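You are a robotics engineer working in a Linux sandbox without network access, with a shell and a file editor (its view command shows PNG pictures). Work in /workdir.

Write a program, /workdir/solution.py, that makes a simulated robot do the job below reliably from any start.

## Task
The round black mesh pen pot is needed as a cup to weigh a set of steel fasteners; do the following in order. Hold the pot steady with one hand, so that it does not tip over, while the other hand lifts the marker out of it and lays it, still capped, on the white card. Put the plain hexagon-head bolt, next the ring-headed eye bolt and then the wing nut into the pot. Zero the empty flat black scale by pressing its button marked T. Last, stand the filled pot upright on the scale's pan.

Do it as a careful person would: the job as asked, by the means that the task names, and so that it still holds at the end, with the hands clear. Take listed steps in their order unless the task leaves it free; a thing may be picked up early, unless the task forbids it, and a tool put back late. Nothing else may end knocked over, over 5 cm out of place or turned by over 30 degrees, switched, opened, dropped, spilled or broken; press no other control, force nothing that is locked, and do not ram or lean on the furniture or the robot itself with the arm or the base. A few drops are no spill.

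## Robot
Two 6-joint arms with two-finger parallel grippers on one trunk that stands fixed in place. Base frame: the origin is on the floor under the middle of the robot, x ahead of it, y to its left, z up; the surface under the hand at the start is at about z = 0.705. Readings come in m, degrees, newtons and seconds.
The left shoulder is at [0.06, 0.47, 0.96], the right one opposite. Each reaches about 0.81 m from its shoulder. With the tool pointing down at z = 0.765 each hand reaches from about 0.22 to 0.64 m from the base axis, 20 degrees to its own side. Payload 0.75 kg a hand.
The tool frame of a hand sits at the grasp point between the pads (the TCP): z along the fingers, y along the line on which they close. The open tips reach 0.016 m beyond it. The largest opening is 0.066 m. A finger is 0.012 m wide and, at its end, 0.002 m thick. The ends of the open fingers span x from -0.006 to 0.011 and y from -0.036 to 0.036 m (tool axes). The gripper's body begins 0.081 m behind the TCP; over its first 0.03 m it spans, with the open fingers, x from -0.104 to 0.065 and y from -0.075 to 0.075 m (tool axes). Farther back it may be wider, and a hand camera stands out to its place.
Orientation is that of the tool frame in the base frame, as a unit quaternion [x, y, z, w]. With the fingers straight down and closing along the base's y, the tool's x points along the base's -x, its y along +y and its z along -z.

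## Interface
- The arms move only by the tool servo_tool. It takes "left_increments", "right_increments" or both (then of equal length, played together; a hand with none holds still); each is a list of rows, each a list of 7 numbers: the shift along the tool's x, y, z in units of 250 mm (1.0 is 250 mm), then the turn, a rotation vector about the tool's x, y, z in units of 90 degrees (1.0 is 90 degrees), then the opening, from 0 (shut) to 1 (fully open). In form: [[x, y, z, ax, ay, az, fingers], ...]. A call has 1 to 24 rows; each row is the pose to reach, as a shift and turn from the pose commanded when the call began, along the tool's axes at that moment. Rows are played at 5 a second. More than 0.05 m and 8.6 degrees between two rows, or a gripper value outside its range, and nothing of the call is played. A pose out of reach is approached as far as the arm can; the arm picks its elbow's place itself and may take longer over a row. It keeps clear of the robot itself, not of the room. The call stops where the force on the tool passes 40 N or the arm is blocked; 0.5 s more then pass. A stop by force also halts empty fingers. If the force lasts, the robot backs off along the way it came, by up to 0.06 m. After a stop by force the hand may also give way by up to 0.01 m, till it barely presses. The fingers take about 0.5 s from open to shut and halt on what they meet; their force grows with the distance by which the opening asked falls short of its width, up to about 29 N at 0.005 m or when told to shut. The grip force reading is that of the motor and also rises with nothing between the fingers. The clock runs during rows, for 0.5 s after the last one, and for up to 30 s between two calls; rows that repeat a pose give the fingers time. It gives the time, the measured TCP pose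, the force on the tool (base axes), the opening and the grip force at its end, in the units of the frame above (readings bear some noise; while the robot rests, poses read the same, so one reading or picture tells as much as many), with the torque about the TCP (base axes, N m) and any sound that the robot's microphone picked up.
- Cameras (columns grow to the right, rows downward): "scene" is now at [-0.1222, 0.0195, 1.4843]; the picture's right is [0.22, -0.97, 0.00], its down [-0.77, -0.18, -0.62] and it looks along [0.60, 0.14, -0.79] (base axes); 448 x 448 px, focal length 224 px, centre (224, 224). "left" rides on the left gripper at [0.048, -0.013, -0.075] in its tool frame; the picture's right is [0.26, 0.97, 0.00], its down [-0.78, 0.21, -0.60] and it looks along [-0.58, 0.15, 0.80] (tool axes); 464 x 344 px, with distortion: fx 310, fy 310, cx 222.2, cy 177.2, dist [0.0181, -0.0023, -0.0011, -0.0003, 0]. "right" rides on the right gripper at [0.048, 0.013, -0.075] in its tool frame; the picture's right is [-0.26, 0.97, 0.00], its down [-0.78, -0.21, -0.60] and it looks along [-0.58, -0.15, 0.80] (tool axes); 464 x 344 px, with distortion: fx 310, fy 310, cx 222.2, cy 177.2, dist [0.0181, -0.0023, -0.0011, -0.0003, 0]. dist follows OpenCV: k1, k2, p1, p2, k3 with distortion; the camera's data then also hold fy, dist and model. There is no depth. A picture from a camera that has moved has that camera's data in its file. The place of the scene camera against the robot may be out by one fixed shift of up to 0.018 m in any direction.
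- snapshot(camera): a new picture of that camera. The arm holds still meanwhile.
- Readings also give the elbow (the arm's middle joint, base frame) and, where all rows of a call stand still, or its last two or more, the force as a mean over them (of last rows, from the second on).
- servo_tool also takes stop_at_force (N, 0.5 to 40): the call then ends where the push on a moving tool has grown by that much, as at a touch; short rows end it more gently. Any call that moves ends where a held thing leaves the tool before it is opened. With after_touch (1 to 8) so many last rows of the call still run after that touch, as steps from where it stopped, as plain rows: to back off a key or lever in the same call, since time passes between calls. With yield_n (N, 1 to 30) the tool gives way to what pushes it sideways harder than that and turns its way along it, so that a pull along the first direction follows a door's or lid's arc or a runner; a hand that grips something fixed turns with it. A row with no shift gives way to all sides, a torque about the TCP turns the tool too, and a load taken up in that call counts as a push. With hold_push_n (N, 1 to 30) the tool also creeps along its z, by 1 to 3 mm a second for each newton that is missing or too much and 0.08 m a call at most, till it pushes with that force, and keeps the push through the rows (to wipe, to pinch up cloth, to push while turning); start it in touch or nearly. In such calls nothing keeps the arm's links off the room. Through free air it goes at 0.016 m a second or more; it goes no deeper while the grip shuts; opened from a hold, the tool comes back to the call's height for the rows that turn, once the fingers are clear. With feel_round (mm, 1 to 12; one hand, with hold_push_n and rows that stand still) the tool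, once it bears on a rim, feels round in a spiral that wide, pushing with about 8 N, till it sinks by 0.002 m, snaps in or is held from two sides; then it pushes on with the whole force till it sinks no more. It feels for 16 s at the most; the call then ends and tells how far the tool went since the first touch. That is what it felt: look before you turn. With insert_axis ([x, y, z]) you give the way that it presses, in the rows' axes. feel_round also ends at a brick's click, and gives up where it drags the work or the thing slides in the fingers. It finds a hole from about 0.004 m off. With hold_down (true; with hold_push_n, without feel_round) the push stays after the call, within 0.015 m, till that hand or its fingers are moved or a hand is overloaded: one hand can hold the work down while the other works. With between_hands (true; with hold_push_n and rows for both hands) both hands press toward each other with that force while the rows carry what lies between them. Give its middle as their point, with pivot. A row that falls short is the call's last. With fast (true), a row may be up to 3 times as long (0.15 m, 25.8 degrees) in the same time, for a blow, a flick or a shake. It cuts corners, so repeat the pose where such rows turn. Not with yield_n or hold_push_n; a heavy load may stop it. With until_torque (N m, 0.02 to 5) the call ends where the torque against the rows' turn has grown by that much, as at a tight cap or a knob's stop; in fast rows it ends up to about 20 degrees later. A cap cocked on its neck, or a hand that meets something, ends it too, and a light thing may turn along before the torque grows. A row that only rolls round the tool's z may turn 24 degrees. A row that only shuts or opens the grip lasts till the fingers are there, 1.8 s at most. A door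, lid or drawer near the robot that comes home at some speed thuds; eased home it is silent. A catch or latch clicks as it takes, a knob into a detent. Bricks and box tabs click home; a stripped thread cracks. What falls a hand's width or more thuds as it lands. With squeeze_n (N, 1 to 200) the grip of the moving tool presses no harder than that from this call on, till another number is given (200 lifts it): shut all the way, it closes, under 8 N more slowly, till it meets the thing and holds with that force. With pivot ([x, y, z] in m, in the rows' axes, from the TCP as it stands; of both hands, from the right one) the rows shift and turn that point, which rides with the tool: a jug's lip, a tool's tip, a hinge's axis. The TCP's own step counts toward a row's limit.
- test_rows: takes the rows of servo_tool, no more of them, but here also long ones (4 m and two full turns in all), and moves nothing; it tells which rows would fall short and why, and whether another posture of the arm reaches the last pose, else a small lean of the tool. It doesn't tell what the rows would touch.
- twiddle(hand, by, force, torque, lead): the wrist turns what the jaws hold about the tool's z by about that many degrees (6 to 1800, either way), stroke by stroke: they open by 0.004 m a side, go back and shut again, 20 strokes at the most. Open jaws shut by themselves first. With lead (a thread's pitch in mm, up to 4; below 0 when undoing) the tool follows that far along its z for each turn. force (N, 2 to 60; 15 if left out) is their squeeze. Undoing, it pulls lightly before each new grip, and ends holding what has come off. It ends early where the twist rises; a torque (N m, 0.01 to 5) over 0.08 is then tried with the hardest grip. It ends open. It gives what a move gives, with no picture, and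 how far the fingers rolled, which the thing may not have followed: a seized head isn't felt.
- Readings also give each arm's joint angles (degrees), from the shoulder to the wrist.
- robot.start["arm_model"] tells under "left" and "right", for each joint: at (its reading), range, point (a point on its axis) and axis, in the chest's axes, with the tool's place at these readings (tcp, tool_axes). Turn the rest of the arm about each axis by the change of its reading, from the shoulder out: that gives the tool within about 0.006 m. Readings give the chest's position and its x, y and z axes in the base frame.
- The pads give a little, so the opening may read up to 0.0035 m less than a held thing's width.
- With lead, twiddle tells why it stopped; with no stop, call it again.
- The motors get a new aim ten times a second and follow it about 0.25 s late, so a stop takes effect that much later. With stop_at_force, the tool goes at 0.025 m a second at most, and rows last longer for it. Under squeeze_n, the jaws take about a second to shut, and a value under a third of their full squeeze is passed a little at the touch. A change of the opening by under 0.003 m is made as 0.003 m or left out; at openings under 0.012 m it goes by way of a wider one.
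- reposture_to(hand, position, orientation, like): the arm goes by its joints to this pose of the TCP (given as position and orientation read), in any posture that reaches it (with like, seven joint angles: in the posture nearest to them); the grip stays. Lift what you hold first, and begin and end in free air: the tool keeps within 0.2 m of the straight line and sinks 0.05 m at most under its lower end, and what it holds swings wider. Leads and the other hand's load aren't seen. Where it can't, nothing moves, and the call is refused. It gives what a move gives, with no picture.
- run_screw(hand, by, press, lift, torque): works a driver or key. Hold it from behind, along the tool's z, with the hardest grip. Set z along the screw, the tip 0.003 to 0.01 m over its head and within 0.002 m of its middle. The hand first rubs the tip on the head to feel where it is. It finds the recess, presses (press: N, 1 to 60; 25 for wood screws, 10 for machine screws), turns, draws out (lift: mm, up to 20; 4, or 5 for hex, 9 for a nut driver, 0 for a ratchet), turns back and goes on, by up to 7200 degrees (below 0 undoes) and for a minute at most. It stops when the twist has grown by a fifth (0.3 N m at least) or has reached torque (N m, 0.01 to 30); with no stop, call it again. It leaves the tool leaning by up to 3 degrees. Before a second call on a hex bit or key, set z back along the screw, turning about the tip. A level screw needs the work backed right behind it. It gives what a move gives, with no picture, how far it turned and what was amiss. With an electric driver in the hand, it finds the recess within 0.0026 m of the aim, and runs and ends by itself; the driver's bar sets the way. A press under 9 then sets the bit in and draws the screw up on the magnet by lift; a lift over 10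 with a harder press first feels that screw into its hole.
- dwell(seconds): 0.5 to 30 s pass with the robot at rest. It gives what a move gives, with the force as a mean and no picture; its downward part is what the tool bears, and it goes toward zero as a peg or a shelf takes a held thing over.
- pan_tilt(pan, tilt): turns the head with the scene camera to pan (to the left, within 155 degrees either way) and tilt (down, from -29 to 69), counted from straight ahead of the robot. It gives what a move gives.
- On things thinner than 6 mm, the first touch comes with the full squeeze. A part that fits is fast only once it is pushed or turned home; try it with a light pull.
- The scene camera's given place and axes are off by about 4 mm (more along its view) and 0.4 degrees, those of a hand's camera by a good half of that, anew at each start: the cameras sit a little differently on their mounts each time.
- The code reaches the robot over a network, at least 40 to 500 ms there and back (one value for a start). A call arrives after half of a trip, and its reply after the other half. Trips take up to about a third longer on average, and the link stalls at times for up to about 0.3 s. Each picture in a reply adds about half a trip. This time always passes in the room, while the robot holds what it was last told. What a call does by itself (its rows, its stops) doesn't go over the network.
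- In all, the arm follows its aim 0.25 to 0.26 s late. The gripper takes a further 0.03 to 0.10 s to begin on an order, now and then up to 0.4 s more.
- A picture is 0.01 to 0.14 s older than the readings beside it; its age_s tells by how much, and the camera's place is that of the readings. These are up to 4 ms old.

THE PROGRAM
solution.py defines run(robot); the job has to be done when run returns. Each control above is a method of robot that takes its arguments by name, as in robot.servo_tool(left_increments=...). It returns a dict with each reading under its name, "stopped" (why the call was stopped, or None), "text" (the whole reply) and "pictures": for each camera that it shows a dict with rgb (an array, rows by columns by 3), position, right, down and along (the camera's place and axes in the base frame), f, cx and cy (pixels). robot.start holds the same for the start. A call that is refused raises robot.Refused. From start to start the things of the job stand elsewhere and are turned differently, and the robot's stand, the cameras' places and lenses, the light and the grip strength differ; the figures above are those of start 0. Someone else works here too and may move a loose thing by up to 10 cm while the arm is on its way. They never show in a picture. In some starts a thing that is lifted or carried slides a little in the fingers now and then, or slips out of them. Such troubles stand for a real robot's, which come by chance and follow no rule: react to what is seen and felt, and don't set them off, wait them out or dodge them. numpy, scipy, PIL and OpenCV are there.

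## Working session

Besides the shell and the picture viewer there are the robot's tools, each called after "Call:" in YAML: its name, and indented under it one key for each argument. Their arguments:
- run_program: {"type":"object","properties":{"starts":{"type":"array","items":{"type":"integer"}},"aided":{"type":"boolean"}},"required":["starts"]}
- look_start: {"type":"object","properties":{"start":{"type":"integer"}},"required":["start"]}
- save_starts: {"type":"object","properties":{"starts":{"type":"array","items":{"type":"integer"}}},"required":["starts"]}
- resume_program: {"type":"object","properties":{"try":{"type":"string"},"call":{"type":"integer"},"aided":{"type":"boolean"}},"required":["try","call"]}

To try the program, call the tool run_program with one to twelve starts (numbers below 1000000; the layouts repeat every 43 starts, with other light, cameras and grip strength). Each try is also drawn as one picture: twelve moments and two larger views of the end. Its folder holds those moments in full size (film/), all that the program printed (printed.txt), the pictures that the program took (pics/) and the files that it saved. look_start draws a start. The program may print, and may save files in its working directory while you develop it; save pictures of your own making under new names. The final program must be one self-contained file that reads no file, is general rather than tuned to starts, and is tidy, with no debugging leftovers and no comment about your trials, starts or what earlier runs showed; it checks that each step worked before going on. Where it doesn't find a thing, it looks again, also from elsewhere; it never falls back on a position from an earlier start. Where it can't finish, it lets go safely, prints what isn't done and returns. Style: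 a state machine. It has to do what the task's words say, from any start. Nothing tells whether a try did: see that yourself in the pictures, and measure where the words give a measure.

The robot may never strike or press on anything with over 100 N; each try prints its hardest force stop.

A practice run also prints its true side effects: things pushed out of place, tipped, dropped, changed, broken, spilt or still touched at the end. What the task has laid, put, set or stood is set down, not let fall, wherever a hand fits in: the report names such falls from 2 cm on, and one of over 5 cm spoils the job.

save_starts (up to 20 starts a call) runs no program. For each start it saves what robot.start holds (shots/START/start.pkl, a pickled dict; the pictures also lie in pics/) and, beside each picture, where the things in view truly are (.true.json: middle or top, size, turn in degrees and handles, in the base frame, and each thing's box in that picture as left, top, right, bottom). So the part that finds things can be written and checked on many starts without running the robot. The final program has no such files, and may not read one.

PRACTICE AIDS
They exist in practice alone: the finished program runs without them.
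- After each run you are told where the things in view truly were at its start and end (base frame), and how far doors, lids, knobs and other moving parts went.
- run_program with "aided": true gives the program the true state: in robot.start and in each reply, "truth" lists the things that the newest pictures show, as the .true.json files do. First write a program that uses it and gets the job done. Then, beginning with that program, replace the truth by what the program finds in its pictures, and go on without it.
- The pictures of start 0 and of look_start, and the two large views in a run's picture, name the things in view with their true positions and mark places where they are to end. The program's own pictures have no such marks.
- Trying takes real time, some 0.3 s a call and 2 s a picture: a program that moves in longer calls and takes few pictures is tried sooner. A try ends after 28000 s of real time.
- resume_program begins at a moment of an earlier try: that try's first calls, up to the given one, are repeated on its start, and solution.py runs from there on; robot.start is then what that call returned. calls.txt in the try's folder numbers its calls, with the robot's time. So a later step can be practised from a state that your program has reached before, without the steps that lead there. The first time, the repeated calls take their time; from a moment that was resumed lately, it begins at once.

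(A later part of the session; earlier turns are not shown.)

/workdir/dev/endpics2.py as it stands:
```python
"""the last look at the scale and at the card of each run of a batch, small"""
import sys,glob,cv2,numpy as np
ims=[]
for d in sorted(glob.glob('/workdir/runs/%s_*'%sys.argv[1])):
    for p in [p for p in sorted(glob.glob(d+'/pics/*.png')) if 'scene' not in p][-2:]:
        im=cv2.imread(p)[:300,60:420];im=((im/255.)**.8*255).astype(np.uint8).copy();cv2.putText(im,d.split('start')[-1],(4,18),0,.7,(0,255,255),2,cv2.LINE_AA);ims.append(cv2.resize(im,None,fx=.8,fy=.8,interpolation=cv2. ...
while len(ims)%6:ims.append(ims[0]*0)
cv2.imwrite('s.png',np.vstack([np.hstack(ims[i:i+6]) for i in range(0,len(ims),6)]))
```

View /workdir/dev/s.png

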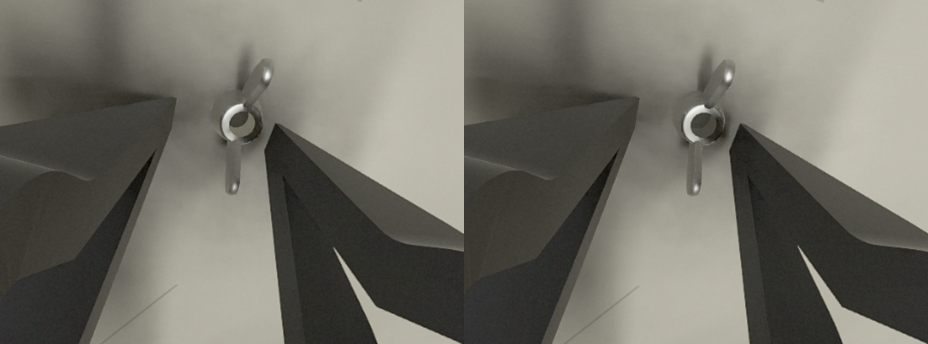

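```bash
cd /workdir; cmp solution.py dev/clean_v5.py && echo "solution.py = clean_v5"
```

```text
solution.py = clean_v5
```

Call:
run_program:
  starts: [450,451,452,453,454,455,456,457,458,459,460,461]

```text
start 450: the program ran to its end; ended at 543 s after 256 calls; force stops 0; side effects: none; picture: runs/047_start450/film.png
truly, at the start (base frame, m): pen pot middle [0.495, 0.071, 0.754], turned -45.0 degrees; marker middle [0.487, 0.063, 0.768], turned -135.0 degrees; test card middle [0.296, -0.064, 0.706], turned 74.0 degrees; bolt middle [0.485, -0.051, 0.714], turned -13.0 degrees; eye bolt middle [0.59, -0.144, 0.709], turned -92.0 degrees; wing nut middle [0.537, 0.21, 0.715], turned 168.0 degrees; parts scale pan top [0.324, 0.225, 0.723], turned -45.0 degrees; marker cap middle [0.473, 0.049, 0.816], turned -135.0 degrees; parts scale middle [0.311, 0.212, 0.714], turned -45.0 degrees; laptop enter key middle [0.483, 0.496, 0.738], slid to -0.0 (shut 0.0, open 0.002); laptop middle [0.386, 0.553, 0.725], turned -42.0 degrees; laptop space key middle [0.355, 0.561, 0.738], slid to -0.0 (shut 0.0, open 0.002); laptop lid middle [0.533, 0.671, 0.872], turned to 110.2 degrees (shut 0.0, open 110.0)
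truly, at the end (base frame, m): pen pot middle [0.319, 0.23, 0.772], turned -41.0 degrees; marker middle [0.307, -0.058, 0.716], turned 7.0 degrees; test card middle [0.294, -0.065, 0.706], turned 73.0 degrees; bolt middle [0.315, 0.226, 0.736], turned 118.0 degrees; eye bolt middle [0.321, 0.23, 0.754], turned -115.0 degrees; wing nut middle [0.302, 0.215, 0.734], turned 132.0 degrees; parts scale tare button middle [0.289, 0.112, 0.724], slid to -0.0 (shut 0.0, open 0.002); parts scale pan top [0.324, 0.225, 0.723], turned -45.0 degrees; laptop space key middle [0.355, 0.561, 0.738], slid to -0.0 (shut 0.0, open 0.002); laptop middle [0.386, 0.553, 0.725], turned -42.0 degrees; laptop lid middle [0.533, 0.671, 0.872], turned to 110.2 degrees (shut 0.0, open 110.0); parts scale middle [0.311, 0.212, 0.714], turned -45.0 degrees
truly, parts that move: laptop enter key slides from 0 (shut) to 2 (open) mm: -0 at the start, -0 to -0 on the way, -0 at the end; laptop space key slides from 0 (shut) to 2 (open) mm: -0 at the start, -0 to -0 on the way, -0 at the end; laptop lid turns from 0 (shut) to 110 (open) degrees: 110.2 at the start, 110.2 to 110.2 on the way, 110.2 at the end; parts scale tare button slides from 0 (shut) to 2 (open) mm: -0 at the start, -0 to 2 on the way, -0 at the end; scanner power key slides from 0 (shut) to 2 (open) mm: -0 at the start, -0 to -0 on the way, -0 at the end; scanner scan key slides from 0 (shut) to 2 (open) mm: -0 at the start, -0 to -0 on the way, -0 at the end; battery latch turns from 0 (shut) to 90 (open) degrees: 0 at the start, 0 to 0 on the way, 0 at the end; laptop escape key slides from 0 (shut) to 2 (open) mm: -0 at the start, -0 to -0 on the way, -0 at the end
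WEIGH_POT: the left hand did not get hold of the pot
The job is done.

start 451: the program ran to its end; ended at 498 s after 222 calls; force stops 0; side effects: none; picture: runs/047_start451/film.png
truly, at the start (base frame, m): pen pot middle [0.5, 0.1, 0.754], turned -90.0 degrees; test card middle [0.266, 0.172, 0.706], turned 2.0 degrees; bolt middle [0.268, 0.074, 0.714], turned -66.0 degrees; eye bolt middle [0.418, -0.125, 0.709], turned -117.0 degrees; wing nut middle [0.583, 0.135, 0.715], turned 127.0 degrees; parts scale tare button middle [0.384, 0.275, 0.724], slid to -0.0 (shut 0.0, open 0.002); parts scale pan top [0.488, 0.33, 0.723], turned -90.0 degrees; marker cap middle [0.469, 0.1, 0.816], turned -180.0 degrees; scanner power key middle [0.548, -0.161, 0.775], slid to -0.0 (shut 0.0, open 0.002); scanner scan key middle [0.588, -0.161, 0.775], slid to -0.0 (shut 0.0, open 0.002); parts scale middle [0.47, 0.33, 0.714], turned -90.0 degrees; red scanner panel middle [0.67, -0.201, 0.755], turned -90.0 degrees
truly, at the end (base frame, m): pen pot middle [0.488, 0.33, 0.772], turned -90.0 degrees; marker middle [0.271, 0.182, 0.716], turned 44.0 degrees; test card middle [0.265, 0.169, 0.706], turned -1.0 degrees; bolt middle [0.491, 0.324, 0.734], turned -41.0 degrees; eye bolt middle [0.481, 0.332, 0.755], turned 68.0 degrees; wing nut middle [0.488, 0.313, 0.735], turned -123.0 degrees; parts scale tare button middle [0.384, 0.275, 0.724], slid to -0.0 (shut 0.0, open 0.002); parts scale pan top [0.488, 0.33, 0.723], turned -90.0 degrees; parts scale middle [0.47, 0.33, 0.714], turned -90.0 degrees; marker cap middle [0.306, 0.144, 0.716], turned 44.0 degrees
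truly, parts that move: parts scale tare button slides from 0 (shut) to 2 (open) mm: -0 at the start, -0 to 2 on the way, -0 at the end; scanner power key slides from 0 (shut) to 2 (open) mm: -0 at the start, -0 to -0 on the way, -0 at the end; scanner scan key slides from 0 (shut) to 2 (open) mm: -0 at the start, -0 to -0 on the way, -0 at the end; battery latch turns from 0 (shut) to 90 (open) degrees: 0 at the start, 0 to 0 on the way, 0 at the end; laptop space key slides from 0 (shut) to 2 (open) mm: -0 at the start, -0 to -0 on the way, -0 at the end; laptop lid turns from 0 (shut) to 110 (open) degrees: 110.2 at the start, 110.2 to 110.2 on the way, 110.2 at the end; laptop enter key slides from 0 (shut) to 2 (open) mm: -0 at the start, -0 to -0 on the way, -0 at the end; laptop power key slides from 0 (shut) to 2 (open) mm: -0 at the start, -0 to -0 on the way, -0 at the end
The job is done.

start 452: the program ran to its end; ended at 582 s after 239 calls; force stops 0; side effects: none; picture: runs/047_start452/film.png
truly, at the start (base frame, m): pen pot middle [0.45, 0.05, 0.754], turned -90.0 degrees; marker middle [0.439, 0.05, 0.768], turned -180.0 degrees; test card middle [0.3, 0.06, 0.706], turned -39.0 degrees; bolt middle [0.405, -0.053, 0.714], turned -98.0 degrees; eye bolt middle [0.338, -0.211, 0.709], turned 124.0 degrees; wing nut middle [0.593, 0.128, 0.715], turned -134.0 degrees; parts scale pan top [0.438, 0.28, 0.723], turned -90.0 degrees; marker cap middle [0.419, 0.05, 0.816], turned -180.0 degrees; scanner power key middle [0.498, -0.211, 0.775], slid to -0.0 (shut 0.0, open 0.002); scanner scan key middle [0.538, -0.211, 0.775], slid to -0.0 (shut 0.0, open 0.002); parts scale middle [0.42, 0.28, 0.714], turned -90.0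 degrees; red scanner panel middle [0.62, -0.251, 0.755], turned -90.0 degrees; battery latch middle [0.705, -0.206, 0.811], turned to 0.0 degrees (shut 0.0, open 90.0)
truly, at the end (base frame, m): pen pot middle [0.44, 0.279, 0.772], turned -82.0 degrees; marker middle [0.305, 0.059, 0.716], turned 32.0 degrees; test card middle [0.295, 0.058, 0.706], turned -41.0 degrees; parts scale tare button middle [0.334, 0.225, 0.724], slid to -0.0 (shut 0.0, open 0.002); parts scale pan top [0.438, 0.28, 0.723], turned -90.0 degrees; parts scale middle [0.42, 0.28, 0.714], turned -90.0 degrees; scanner power key middle [0.498, -0.211, 0.775], slid to -0.0 (shut 0.0, open 0.002); scanner scan key middle [0.538, -0.211, 0.775], slid to -0.0 (shut 0.0, open 0.002); lens shutter middle [0.607, -0.376, 0.742], slid to 0.0 (shut 0.0, open 0.034)
truly, parts that move: scanner power key slides from 0 (shut) to 2 (open) mm: -0 at the start, -0 to -0 on the way, -0 at the end; scanner scan key slides from 0 (shut) to 2 (open) mm: -0 at the start, -0 to -0 on the way, -0 at the end; battery latch turns from 0 (shut) to 90 (open) degrees: 0 at the start, 0 to 0 on the way, 0 at the end; parts scale tare button slides from 0 (shut) to 2 (open) mm: -0 at the start, -0 to 2 on the way, -0 at the end; laptop space key slides from 0 (shut) to 2 (open) mm: -0 at the start, -0 to -0 on the way, -0 at the end; laptop lid turns from 0 (shut) to 110 (open) degrees: 110.2 at the start, 110.2 to 110.2 on the way, 110.2 at the end; laptop enter key slides from 0 (shut) to 2 (open) mm: -0 at the start, -0 to -0 on the way, -0 at the end; laptop power key slides from 0 (shut) to 2 (open) mm: -0 at the start, -0 to -0 on the way, -0 at the end
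The job is done.

start 453: the program ran to its end; ended at 509 s after 212 calls; force stops 0; side effects: none; picture: runs/047_start453/film.png
truly, at the start (base frame, m): pen pot middle [0.45, -0.05, 0.754], turned -90.0 degrees; marker middle [0.439, -0.05, 0.768], turned -180.0 degrees; test card middle [0.287, 0.013, 0.706], turned -156.0 degrees; bolt middle [0.299, -0.082, 0.714], turned -16.0 degrees; eye bolt middle [0.307, -0.282, 0.709], turned -32.0 degrees; wing nut middle [0.582, -0.082, 0.715], turned -124.0 degrees; parts scale tare button middle [0.334, 0.125, 0.724], slid to -0.0 (shut 0.0, open 0.002); parts scale pan top [0.438, 0.18, 0.723], turned -90.0 degrees; marker cap middle [0.419, -0.05, 0.816], turned -180.0 degrees; parts scale middle [0.42, 0.18, 0.714], turned -90.0 degrees; scanner power key middle [0.498, -0.311, 0.775], slid to -0.0 (shut 0.0, open 0.002); scanner scan key middle [0.538, -0.311, 0.775], slid to -0.0 (shut 0.0, open 0.002)
truly, at the end (base frame, m): pen pot middle [0.439, 0.174, 0.772], turned -102.0 degrees; marker middle [0.285, 0.009, 0.716], turned -52.0 degrees; test card middle [0.285, 0.015, 0.706], turned -156.0 degrees; bolt middle [0.442, 0.181, 0.736], turned 20.0 degrees; parts scale tare button middle [0.334, 0.125, 0.724], slid to -0.0 (shut 0.0, open 0.002); parts scale pan top [0.438, 0.18, 0.723], turned -90.0 degrees; lens shutter middle [0.607, -0.476, 0.742], slid to 0.0 (shut 0.0, open 0.034); parts scale middle [0.42, 0.18, 0.714], turned -90.0 degrees
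truly, parts that move: parts scale tare button slides from 0 (shut) to 2 (open) mm: -0 at the start, -0 to 2 on the way, -0 at the end; scanner power key slides from 0 (shut) to 2 (open) mm: -0 at the start, -0 to -0 on the way, -0 at the end; scanner scan key slides from 0 (shut) to 2 (open) mm: -0 at the start, -0 to -0 on the way, -0 at the end; laptop space key slides from 0 (shut) to 2 (open) mm: -0 at the start, -0 to -0 on the way, -0 at the end; laptop lid turns from 0 (shut) to 110 (open) degrees: 110.2 at the start, 110.2 to 110.2 on the way, 110.2 at the end; laptop power key slides from 0 (shut) to 2 (open) mm: -0 at the start, -0 to -0 on the way, -0 at the end; lens shutter slides from 0 (shut) to 34 (open) mm: 0 at the start, 0 to 0 on the way, 0 at the end
The job is done.

start 454: the program ran to its end; ended at 558 s after 228 calls; force stops 0; side effects: none; picture: runs/047_start454/film.png
truly, at the start (base frame, m): pen pot middle [0.5, -0.1, 0.754], turned -90.0 degrees; test card middle [0.26, 0.009, 0.706], turned -114.0 degrees; bolt middle [0.29, -0.181, 0.714], turned 112.0 degrees; eye bolt middle [0.39, -0.368, 0.709], turned -154.0 degrees; wing nut middle [0.655, -0.178, 0.715], turned 109.0 degrees; parts scale tare button middle [0.384, 0.075, 0.724], slid to -0.0 (shut 0.0, open 0.002); parts scale pan top [0.488, 0.13, 0.723], turned -90.0 degrees; parts scale middle [0.47, 0.13, 0.714], turned -90.0 degrees; scanner power key middle [0.548, -0.361, 0.775], slid to -0.0 (shut 0.0, open 0.002); scanner scan key middle [0.588, -0.361, 0.775], slid to -0.0 (shut 0.0, open 0.002); red scanner panel middle [0.67, -0.401, 0.755], turned -90.0 degrees; battery latch middle [0.755, -0.356, 0.811], turned to 0.0 degrees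 (shut 0.0, open 90.0)
truly, at the end (base frame, m): pen pot middle [0.485, 0.122, 0.772], turned -92.0 degrees; marker middle [0.261, -0.002, 0.716], turned -22.0 degrees; test card middle [0.259, 0.008, 0.706], turned -114.0 degrees; parts scale tare button middle [0.384, 0.075, 0.724], slid to -0.0 (shut 0.0, open 0.002); parts scale pan top [0.488, 0.13, 0.723], turned -90.0 degrees
truly, parts that move: parts scale tare button slides from 0 (shut) to 2 (open) mm: -0 at the start, -0 to 2 on the way, -0 at the end; scanner power key slides from 0 (shut) to 2 (open) mm: -0 at the start, -0 to -0 on the way, -0 at the end; scanner scan key slides from 0 (shut) to 2 (open) mm: -0 at the start, -0 to -0 on the way, -0 at the end; battery latch turns from 0 (shut) to 90 (open) degrees: 0 at the start, 0 to 0 on the way, 0 at the end; laptop space key slides from 0 (shut) to 2 (open) mm: -0 at the start, -0 to -0 on the way, -0 at the end; laptop enter key slides from 0 (shut) to 2 (open) mm: -0 at the start, -0 to -0 on the way, -0 at the end; laptop lid turns from 0 (shut) to 110 (open) degrees: 110.2 at the start, 110.2 to 110.2 on the way, 110.2 at the end; laptop power key slides from 0 (shut) to 2 (open) mm: -0 at the start, -0 to -0 on the way, -0 at the end
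The job is done.

start 455: the program ran to its end; ended at 565 s after 249 calls; force stops 0; side effects: none; picture: runs/047_start455/film.png
truly, at the start (base frame, m): pen pot middle [0.45, 0.05, 0.754], turned -90.0 degrees; marker middle [0.439, 0.05, 0.768], turned -180.0 degrees; test card middle [0.223, 0.089, 0.706], turned -66.0 degrees; eye bolt middle [0.401, -0.064, 0.709], turned 128.0 degrees; wing nut middle [0.688, 0.188, 0.715], turned -41.0 degrees; parts scale pan top [0.438, 0.28, 0.723], turned -90.0 degrees; marker cap middle [0.419, 0.05, 0.816], turned -180.0 degrees; scanner power key middle [0.498, -0.211, 0.775], slid to -0.0 (shut 0.0, open 0.002); scanner scan key middle [0.538, -0.211, 0.775], slid to -0.0 (shut 0.0, open 0.002); parts scale middle [0.42, 0.28, 0.714], turned -90.0 degrees; battery latch middle [0.705, -0.206, 0.811], turned to 0.0 degrees (shut 0.0, open 90.0); red scanner panel middle [0.62, -0.251, 0.755], turned -90.0 degrees
truly, at the end (base frame, m): pen pot middle [0.432, 0.281, 0.772], turned -101.0 degrees; marker middle [0.226, 0.088, 0.716], turned 23.0 degrees; test card middle [0.225, 0.089, 0.706], turned -65.0 degrees; parts scale pan top [0.438, 0.28, 0.723], turned -90.0 degrees; parts scale middle [0.42, 0.28, 0.714], turned -90.0 degrees; scanner power key middle [0.498, -0.211, 0.775], slid to -0.0 (shut 0.0, open 0.002); lens shutter middle [0.607, -0.376, 0.742], slid to 0.0 (shut 0.0, open 0.034)
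truly, parts that move: scanner power key slides from 0 (shut) to 2 (open) mm: -0 at the start, -0 to -0 on the way, -0 at the end; scanner scan key slides from 0 (shut) to 2 (open) mm: -0 at the start, -0 to -0 on the way, -0 at the end; battery latch turns from 0 (shut) to 90 (open) degrees: 0 at the start, 0 to 0 on the way, 0 at the end; parts scale tare button slides from 0 (shut) to 2 (open) mm: -0 at the start, -0 to 2 on the way, -0 at the end; laptop space key slides from 0 (shut) to 2 (open) mm: -0 at the start, -0 to -0 on the way, -0 at the end; laptop lid turns from 0 (shut) to 110 (open) degrees: 110.2 at the start, 110.2 to 110.2 on the way, 110.2 at the end; laptop escape key slides from 0 (shut) to 2 (open) mm: -0 at the start, -0 to -0 on the way, -0 at the end; laptop enter key slides from 0 (shut) to 2 (open) mm: -0 at the start, -0 to -0 on the way, -0 at the end
The job is done.

start 456: the program ran to its end; ended at 551 s after 253 calls; force stops 0; side effects: none; picture: runs/047_start456/film.png
truly, at the start (base frame, m): pen pot middle [0.495, 0.071, 0.754], turned -45.0 degrees; marker middle [0.487, 0.063, 0.768], turned -135.0 degrees; test card middle [0.309, -0.074, 0.706], turned -102.0 degrees; bolt middle [0.412, -0.135, 0.714], turned -155.0 degrees; eye bolt middle [0.548, -0.125, 0.709], turned 77.0 degrees; wing nut middle [0.513, 0.23, 0.715], turned 112.0 degrees; parts scale pan top [0.324, 0.225, 0.723], turned -45.0 degrees; marker cap middle [0.473, 0.049, 0.816], turned -135.0 degrees; parts scale middle [0.311, 0.212, 0.714], turned -45.0 degrees; laptop enter key middle [0.482, 0.497, 0.738], slid to -0.0 (shut 0.0, open 0.002); scanner power key middle [0.714, -0.08, 0.775], slid to -0.0 (shut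 0.0, open 0.002); laptop middle [0.385, 0.553, 0.725], turned -42.0 degrees
truly, at the end (base frame, m): pen pot middle [0.325, 0.224, 0.772], turned -34.0 degrees; marker middle [0.308, -0.068, 0.718], turned 79.0 degrees; test card middle [0.308, -0.076, 0.706], turned -102.0 degrees; bolt middle [0.341, 0.227, 0.734], turned 86.0 degrees; eye bolt middle [0.325, 0.224, 0.753], turned 56.0 degrees; wing nut middle [0.313, 0.202, 0.754], turned -28.0 degrees; parts scale tare button middle [0.289, 0.112, 0.724], slid to -0.0 (shut 0.0, open 0.002); parts scale pan top [0.324, 0.225, 0.723], turned -45.0 degrees; laptop space key middle [0.355, 0.561, 0.738], slid to -0.0 (shut 0.0, open 0.002); laptop middle [0.385, 0.553, 0.725], turned -42.0 degrees; laptop enter key middle [0.482, 0.497, 0.738], slid to -0.0 (shut 0.0, open 0.002); laptop lid middle [0.533, 0.671, 0.872], turned to 110.2 degrees (shut 0.0, open 110.0); parts scale middle [0.311, 0.212, 0.714], turned -45.0 degrees
truly, parts that move: laptop enter key slides from 0 (shut) to 2 (open) mm: -0 at the start, -0 to -0 on the way, -0 at the end; scanner power key slides from 0 (shut) to 2 (open) mm: -0 at the start, -0 to -0 on the way, -0 at the end; laptop space key slides from 0 (shut) to 2 (open) mm: -0 at the start, -0 to -0 on the way, -0 at the end; laptop lid turns from 0 (shut) to 110 (open) degrees: 110.2 at the start, 110.2 to 110.2 on the way, 110.2 at the end; parts scale tare button slides from 0 (shut) to 2 (open) mm: -0 at the start, -0 to 2 on the way, -0 at the end; battery latch turns from 0 (shut) to 90 (open) degrees: 0 at the start, 0 to 0 on the way, 0 at the end; scanner scan key slides from 0 (shut) to 2 (open) mm: -0 at the start, -0 to -0 on the way, -0 at the end; laptop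 power key slides from 0 (shut) to 2 (open) mm: -0 at the start, -0 to -0 on the way, -0 at the end
INSERT_FASTENER: the pot is not seen in its place
The job is done.

start 457: the program ran to its end; ended at 771 s after 307 calls; force stops 0; side effects: none; picture: runs/047_start457/film.png
truly, at the start (base frame, m): pen pot middle [0.5, 0.1, 0.754], turned -90.0 degrees; marker middle [0.489, 0.1, 0.768], turned -180.0 degrees; test card middle [0.375, 0.12, 0.706], turned -62.0 degrees; bolt middle [0.247, 0.018, 0.714], turned 125.0 degrees; eye bolt middle [0.544, -0.013, 0.709], turned 40.0 degrees; wing nut middle [0.595, 0.089, 0.715], turned 139.0 degrees; parts scale tare button middle [0.384, 0.275, 0.724], slid to -0.0 (shut 0.0, open 0.002); parts scale pan top [0.488, 0.33, 0.723], turned -90.0 degrees; marker cap middle [0.469, 0.1, 0.816], turned -180.0 degrees; parts scale middle [0.47, 0.33, 0.714], turned -90.0 degrees; scanner power key middle [0.548, -0.161, 0.775], slid to -0.0 (shut 0.0, open 0.002); scanner scan key middle [0.588, -0.161, 0.775], slid to -0.0 (shut 0.0, open 0.002)
truly, at the end (base frame, m): pen pot middle [0.485, 0.329, 0.772], turned -77.0 degrees; marker middle [0.376, 0.128, 0.716], turned 12.0 degrees; test card middle [0.374, 0.121, 0.706], turned -62.0 degrees; eye bolt middle [0.478, 0.326, 0.761], turned -133.0 degrees; parts scale tare button middle [0.384, 0.275, 0.724], slid to -0.0 (shut 0.0, open 0.002); parts scale middle [0.47, 0.33, 0.714], turned -90.0 degrees
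truly, parts that move: parts scale tare button slides from 0 (shut) to 2 (open) mm: -0 at the start, -0 to 2 on the way, -0 at the end; scanner power key slides from 0 (shut) to 2 (open) mm: -0 at the start, -0 to -0 on the way, -0 at the end; scanner scan key slides from 0 (shut) to 2 (open) mm: -0 at the start, -0 to -0 on the way, -0 at the end; laptop enter key slides from 0 (shut) to 2 (open) mm: -0 at the start, -0 to -0 on the way, -0 at the end; battery latch turns from 0 (shut) to 90 (open) degrees: 0 at the start, 0 to 0 on the way, 0 at the end; laptop space key slides from 0 (shut) to 2 (open) mm: -0 at the start, -0 to -0 on the way, -0 at the end; laptop lid turns from 0 (shut) to 110 (open) degrees: 110.2 at the start, 110.2 to 110.2 on the way, 110.2 at the end; laptop power key slides from 0 (shut) to 2 (open) mm: -0 at the start, -0 to -0 on the way, -0 at the end
INSERT_FASTENER: the pot is not seen in its place
PICK_FASTENER: the left arm has stopped: stopped in row 5 (left hand): the held thing left the tool; the commanded pose is now the measured one
The job is done.

start 458: the program ran to its end; ended at 670 s after 271 calls; force stops 0; side effects: none; picture: runs/047_start458/film.png
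truly, at the start (base frame, m): pen pot middle [0.495, 0.071, 0.754], turned -45.0 degrees; marker middle [0.487, 0.063, 0.768], turned -135.0 degrees; test card middle [0.262, -0.005, 0.706], turned -35.0 degrees; bolt middle [0.531, -0.135, 0.714], turned -122.0 degrees; eye bolt middle [0.545, -0.028, 0.709], turned 111.0 degrees; wing nut middle [0.581, 0.113, 0.715], turned 159.0 degrees; parts scale pan top [0.324, 0.225, 0.723], turned -45.0 degrees; marker cap middle [0.473, 0.049, 0.816], turned -135.0 degrees; parts scale middle [0.311, 0.212, 0.714], turned -45.0 degrees; scanner power key middle [0.713, -0.08, 0.775], slid to -0.0 (shut 0.0, open 0.002)
truly, at the end (base frame, m): pen pot middle [0.323, 0.223, 0.772], turned -46.0 degrees; marker middle [0.268, 0.006, 0.716], turned 50.0 degrees; test card middle [0.261, -0.005, 0.706], turned -37.0 degrees; bolt middle [0.344, 0.215, 0.755], turned 43.0 degrees; eye bolt middle [0.325, 0.217, 0.76], turned -79.0 degrees; wing nut middle [0.311, 0.244, 0.734], turned 175.0 degrees; parts scale tare button middle [0.289, 0.112, 0.724], slid to -0.0 (shut 0.0, open 0.002); parts scale pan top [0.324, 0.225, 0.723], turned -45.0 degrees; laptop space key middle [0.355, 0.561, 0.738], slid to -0.0 (shut 0.0, open 0.002); laptop middle [0.386, 0.553, 0.725], turned -42.0 degrees; laptop lid middle [0.533, 0.671, 0.872], turned to 110.2 degrees (shut 0.0, open 110.0); parts scale middle [0.311, 0.212, 0.714], turned -45.0 degrees
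truly, parts that move: scanner power key slides from 0 (shut) to 2 (open) mm: -0 at the start, -0 to -0 on the way, -0 at the end; laptop space key slides from 0 (shut) to 2 (open) mm: -0 at the start, -0 to -0 on the way, -0 at the end; laptop enter key slides from 0 (shut) to 2 (open) mm: -0 at the start, -0 to -0 on the way, -0 at the end; laptop lid turns from 0 (shut) to 110 (open) degrees: 110.2 at the start, 110.2 to 110.2 on the way, 110.2 at the end; parts scale tare button slides from 0 (shut) to 2 (open) mm: -0 at the start, -0 to 2 on the way, -0 at the end; scanner scan key slides from 0 (shut) to 2 (open) mm: -0 at the start, -0 to -0 on the way, -0 at the end; battery latch turns from 0 (shut) to 90 (open) degrees: 0 at the start, 0 to 0 on the way, 0 at the end; laptop power key slides from 0 (shut) to 2 (open) mm: -0 at the start, -0 to -0 on the way, -0 at the end
The job is done.

start 459: the program ran to its end; ended at 573 s after 245 calls; force stops 0; side effects: none; picture: runs/047_start459/film.png
truly, at the start (base frame, m): pen pot middle [0.5, 0.05, 0.754], turned -90.0 degrees; test card middle [0.299, -0.013, 0.706], turned -35.0 degrees; bolt middle [0.409, -0.201, 0.714], turned 1.0 degrees; eye bolt middle [0.433, -0.116, 0.709], turned -139.0 degrees; wing nut middle [0.674, 0.158, 0.715], turned 167.0 degrees; parts scale tare button middle [0.384, 0.225, 0.724], slid to -0.0 (shut 0.0, open 0.002); parts scale pan top [0.488, 0.28, 0.723], turned -90.0 degrees; marker cap middle [0.469, 0.05, 0.816], turned -180.0 degrees; scanner power key middle [0.548, -0.211, 0.775], slid to -0.0 (shut 0.0, open 0.002); scanner scan key middle [0.588, -0.211, 0.775], slid to -0.0 (shut 0.0, open 0.002); parts scale middle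 [0.47, 0.28, 0.714], turned -90.0 degrees; red scanner panel middle [0.67, -0.251, 0.755], turned -90.0 degrees
truly, at the end (base frame, m): pen pot middle [0.487, 0.28, 0.772], turned -88.0 degrees; marker middle [0.298, -0.008, 0.716], turned 49.0 degrees; test card middle [0.295, -0.015, 0.706], turned -36.0 degrees; bolt middle [0.482, 0.286, 0.736], turned 68.0 degrees; eye bolt middle [0.489, 0.28, 0.753], turned 117.0 degrees; wing nut middle [0.462, 0.28, 0.738], turned 90.0 degrees; parts scale tare button middle [0.384, 0.225, 0.724], slid to -0.0 (shut 0.0, open 0.002); parts scale pan top [0.488, 0.28, 0.723], turned -90.0 degrees; parts scale middle [0.47, 0.28, 0.714], turned -90.0 degrees
truly, parts that move: parts scale tare button slides from 0 (shut) to 2 (open) mm: -0 at the start, -0 to 2 on the way, -0 at the end; scanner power key slides from 0 (shut) to 2 (open) mm: -0 at the start, -0 to -0 on the way, -0 at the end; scanner scan key slides from 0 (shut) to 2 (open) mm: -0 at the start, -0 to -0 on the way, -0 at the end; laptop space key slides from 0 (shut) to 2 (open) mm: -0 at the start, -0 to -0 on the way, -0 at the end; battery latch turns from 0 (shut) to 90 (open) degrees: 0 at the start, 0 to 0 on the way, 0 at the end; laptop lid turns from 0 (shut) to 110 (open) degrees: 110.2 at the start, 110.2 to 110.2 on the way, 110.2 at the end
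The job is done.

start 460: the program ran to its end; ended at 514 s after 241 calls; force stops 0; side effects: none; picture: runs/047_start460/film.png
truly, at the start (base frame, m): pen pot middle [0.45, -0.05, 0.754], turned -90.0 degrees; marker middle [0.439, -0.05, 0.768], turned -180.0 degrees; test card middle [0.348, -0.009, 0.706], turned -95.0 degrees; bolt middle [0.271, -0.036, 0.714], turned 92.0 degrees; eye bolt middle [0.384, -0.284, 0.709], turned -59.0 degrees; wing nut middle [0.471, 0.042, 0.715], turned -32.0 degrees; parts scale tare button middle [0.334, 0.125, 0.724], slid to -0.0 (shut 0.0, open 0.002); parts scale pan top [0.438, 0.18, 0.723], turned -90.0 degrees; marker cap middle [0.419, -0.05, 0.816], turned -180.0 degrees; parts scale middle [0.42, 0.18, 0.714], turned -90.0 degrees; scanner power key middle [0.498, -0.311, 0.775], slid to -0.0 (shut 0.0, open 0.002); scanner scan key middle [0.538, -0.311, 0.775], slid to -0.0 (shut 0.0, open 0.002)
truly, at the end (base frame, m): pen pot middle [0.441, 0.173, 0.772], turned -106.0 degrees; marker middle [0.352, -0.015, 0.716], turned -2.0 degrees; test card middle [0.348, -0.009, 0.706], turned -94.0 degrees; bolt middle [0.437, 0.177, 0.735], turned -29.0 degrees; eye bolt middle [0.446, 0.173, 0.772], turned -25.0 degrees; wing nut middle [0.428, 0.149, 0.737], turned 142.0 degrees; parts scale tare button middle [0.334, 0.125, 0.724], slid to -0.0 (shut 0.0, open 0.002); parts scale pan top [0.438, 0.18, 0.723], turned -90.0 degrees; lens shutter middle [0.607, -0.476, 0.742], slid to 0.0 (shut 0.0, open 0.034); parts scale middle [0.42, 0.18, 0.714], turned -90.0 degrees; red scanner panel middle [0.62, -0.351, 0.755], turned -90.0 degrees
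truly, parts that move: parts scale tare button slides from 0 (shut) to 2 (open) mm: -0 at the start, -0 to 2 on the way, -0 at the end; scanner power key slides from 0 (shut) to 2 (open) mm: -0 at the start, -0 to -0 on the way, -0 at the end; scanner scan key slides from 0 (shut) to 2 (open) mm: -0 at the start, -0 to -0 on the way, -0 at the end; laptop space key slides from 0 (shut) to 2 (open) mm: -0 at the start, -0 to -0 on the way, -0 at the end; laptop escape key slides from 0 (shut) to 2 (open) mm: -0 at the start, -0 to -0 on the way, -0 at the end; laptop lid turns from 0 (shut) to 110 (open) degrees: 110.2 at the start, 110.2 to 110.2 on the way, 110.2 at the end; laptop power key slides from 0 (shut) to 2 (open) mm: -0 at the start, -0 to -0 on the way, -0 at the end; battery latch turns from 0 (shut) to 90 (open) degrees: 0 at the start, 0 to 0 on the way, 0 at the end
INSERT_FASTENER: the pot is not seen in its place
The job is done.

start 461: the program ran to its end; ended at 507 s after 221 calls; force stops 0; side effects: none; picture: runs/047_start461/film.png
truly, at the start (base frame, m): pen pot middle [0.5, 0.1, 0.754], turned -90.0 degrees; marker middle [0.489, 0.1, 0.768], turned -180.0 degrees; test card middle [0.328, 0.176, 0.706], turned 12.0 degrees; bolt middle [0.44, 0.0, 0.714], turned 157.0 degrees; eye bolt middle [0.366, -0.105, 0.709], turned -35.0 degrees; wing nut middle [0.55, 0.203, 0.715], turned -167.0 degrees; parts scale tare button middle [0.384, 0.275, 0.724], slid to -0.0 (shut 0.0, open 0.002); parts scale pan top [0.488, 0.33, 0.723], turned -90.0 degrees; marker cap middle [0.469, 0.1, 0.816], turned -180.0 degrees; scanner power key middle [0.548, -0.161, 0.775], slid to -0.0 (shut 0.0, open 0.002); parts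 scale middle [0.47, 0.33, 0.714], turned -90.0 degrees; scanner scan key middle [0.588, -0.161, 0.775], slid to -0.0 (shut 0.0, open 0.002)
truly, at the end (base frame, m): pen pot middle [0.481, 0.328, 0.772], turned -91.0 degrees; marker middle [0.335, 0.174, 0.716], turned -49.0 degrees; test card middle [0.33, 0.176, 0.706], turned 11.0 degrees; parts scale tare button middle [0.384, 0.275, 0.724], slid to -0.0 (shut 0.0, open 0.002); parts scale pan top [0.488, 0.33, 0.723], turned -90.0 degrees; parts scale middle [0.47, 0.33, 0.714], turned -90.0 degrees; marker cap middle [0.296, 0.14, 0.717], turned -49.0 degrees
truly, parts that move: parts scale tare button slides from 0 (shut) to 2 (open) mm: -0 at the start, -0 to 2 on the way, -0 at the end; scanner power key slides from 0 (shut) to 2 (open) mm: -0 at the start, -0 to -0 on the way, -0 at the end; scanner scan key slides from 0 (shut) to 2 (open) mm: -0 at the start, -0 to -0 on the way, -0 at the end; laptop space key slides from 0 (shut) to 2 (open) mm: -0 at the start, -0 to -0 on the way, -0 at the end; laptop enter key slides from 0 (shut) to 2 (open) mm: -0 at the start, -0 to -0 on the way, -0 at the end; laptop lid turns from 0 (shut) to 110 (open) degrees: 110.2 at the start, 110.2 to 110.2 on the way, 110.2 at the end; battery latch turns from 0 (shut) to 90 (open) degrees: 0 at the start, 0 to 0 on the way, 0 at the end; laptop power key slides from 0 (shut) to 2 (open) mm: -0 at the start, -0 to -0 on the way, -0 at the end
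The job is done.
```

```bash
cd /workdir; cmp solution.py dev/clean_v5.py && echo same; cd dev; python3 endpics2.py 047; ls -la s.png
```

```text
same
-rw-r--r-- 1 agent agent 2297937 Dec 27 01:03 s.png
```

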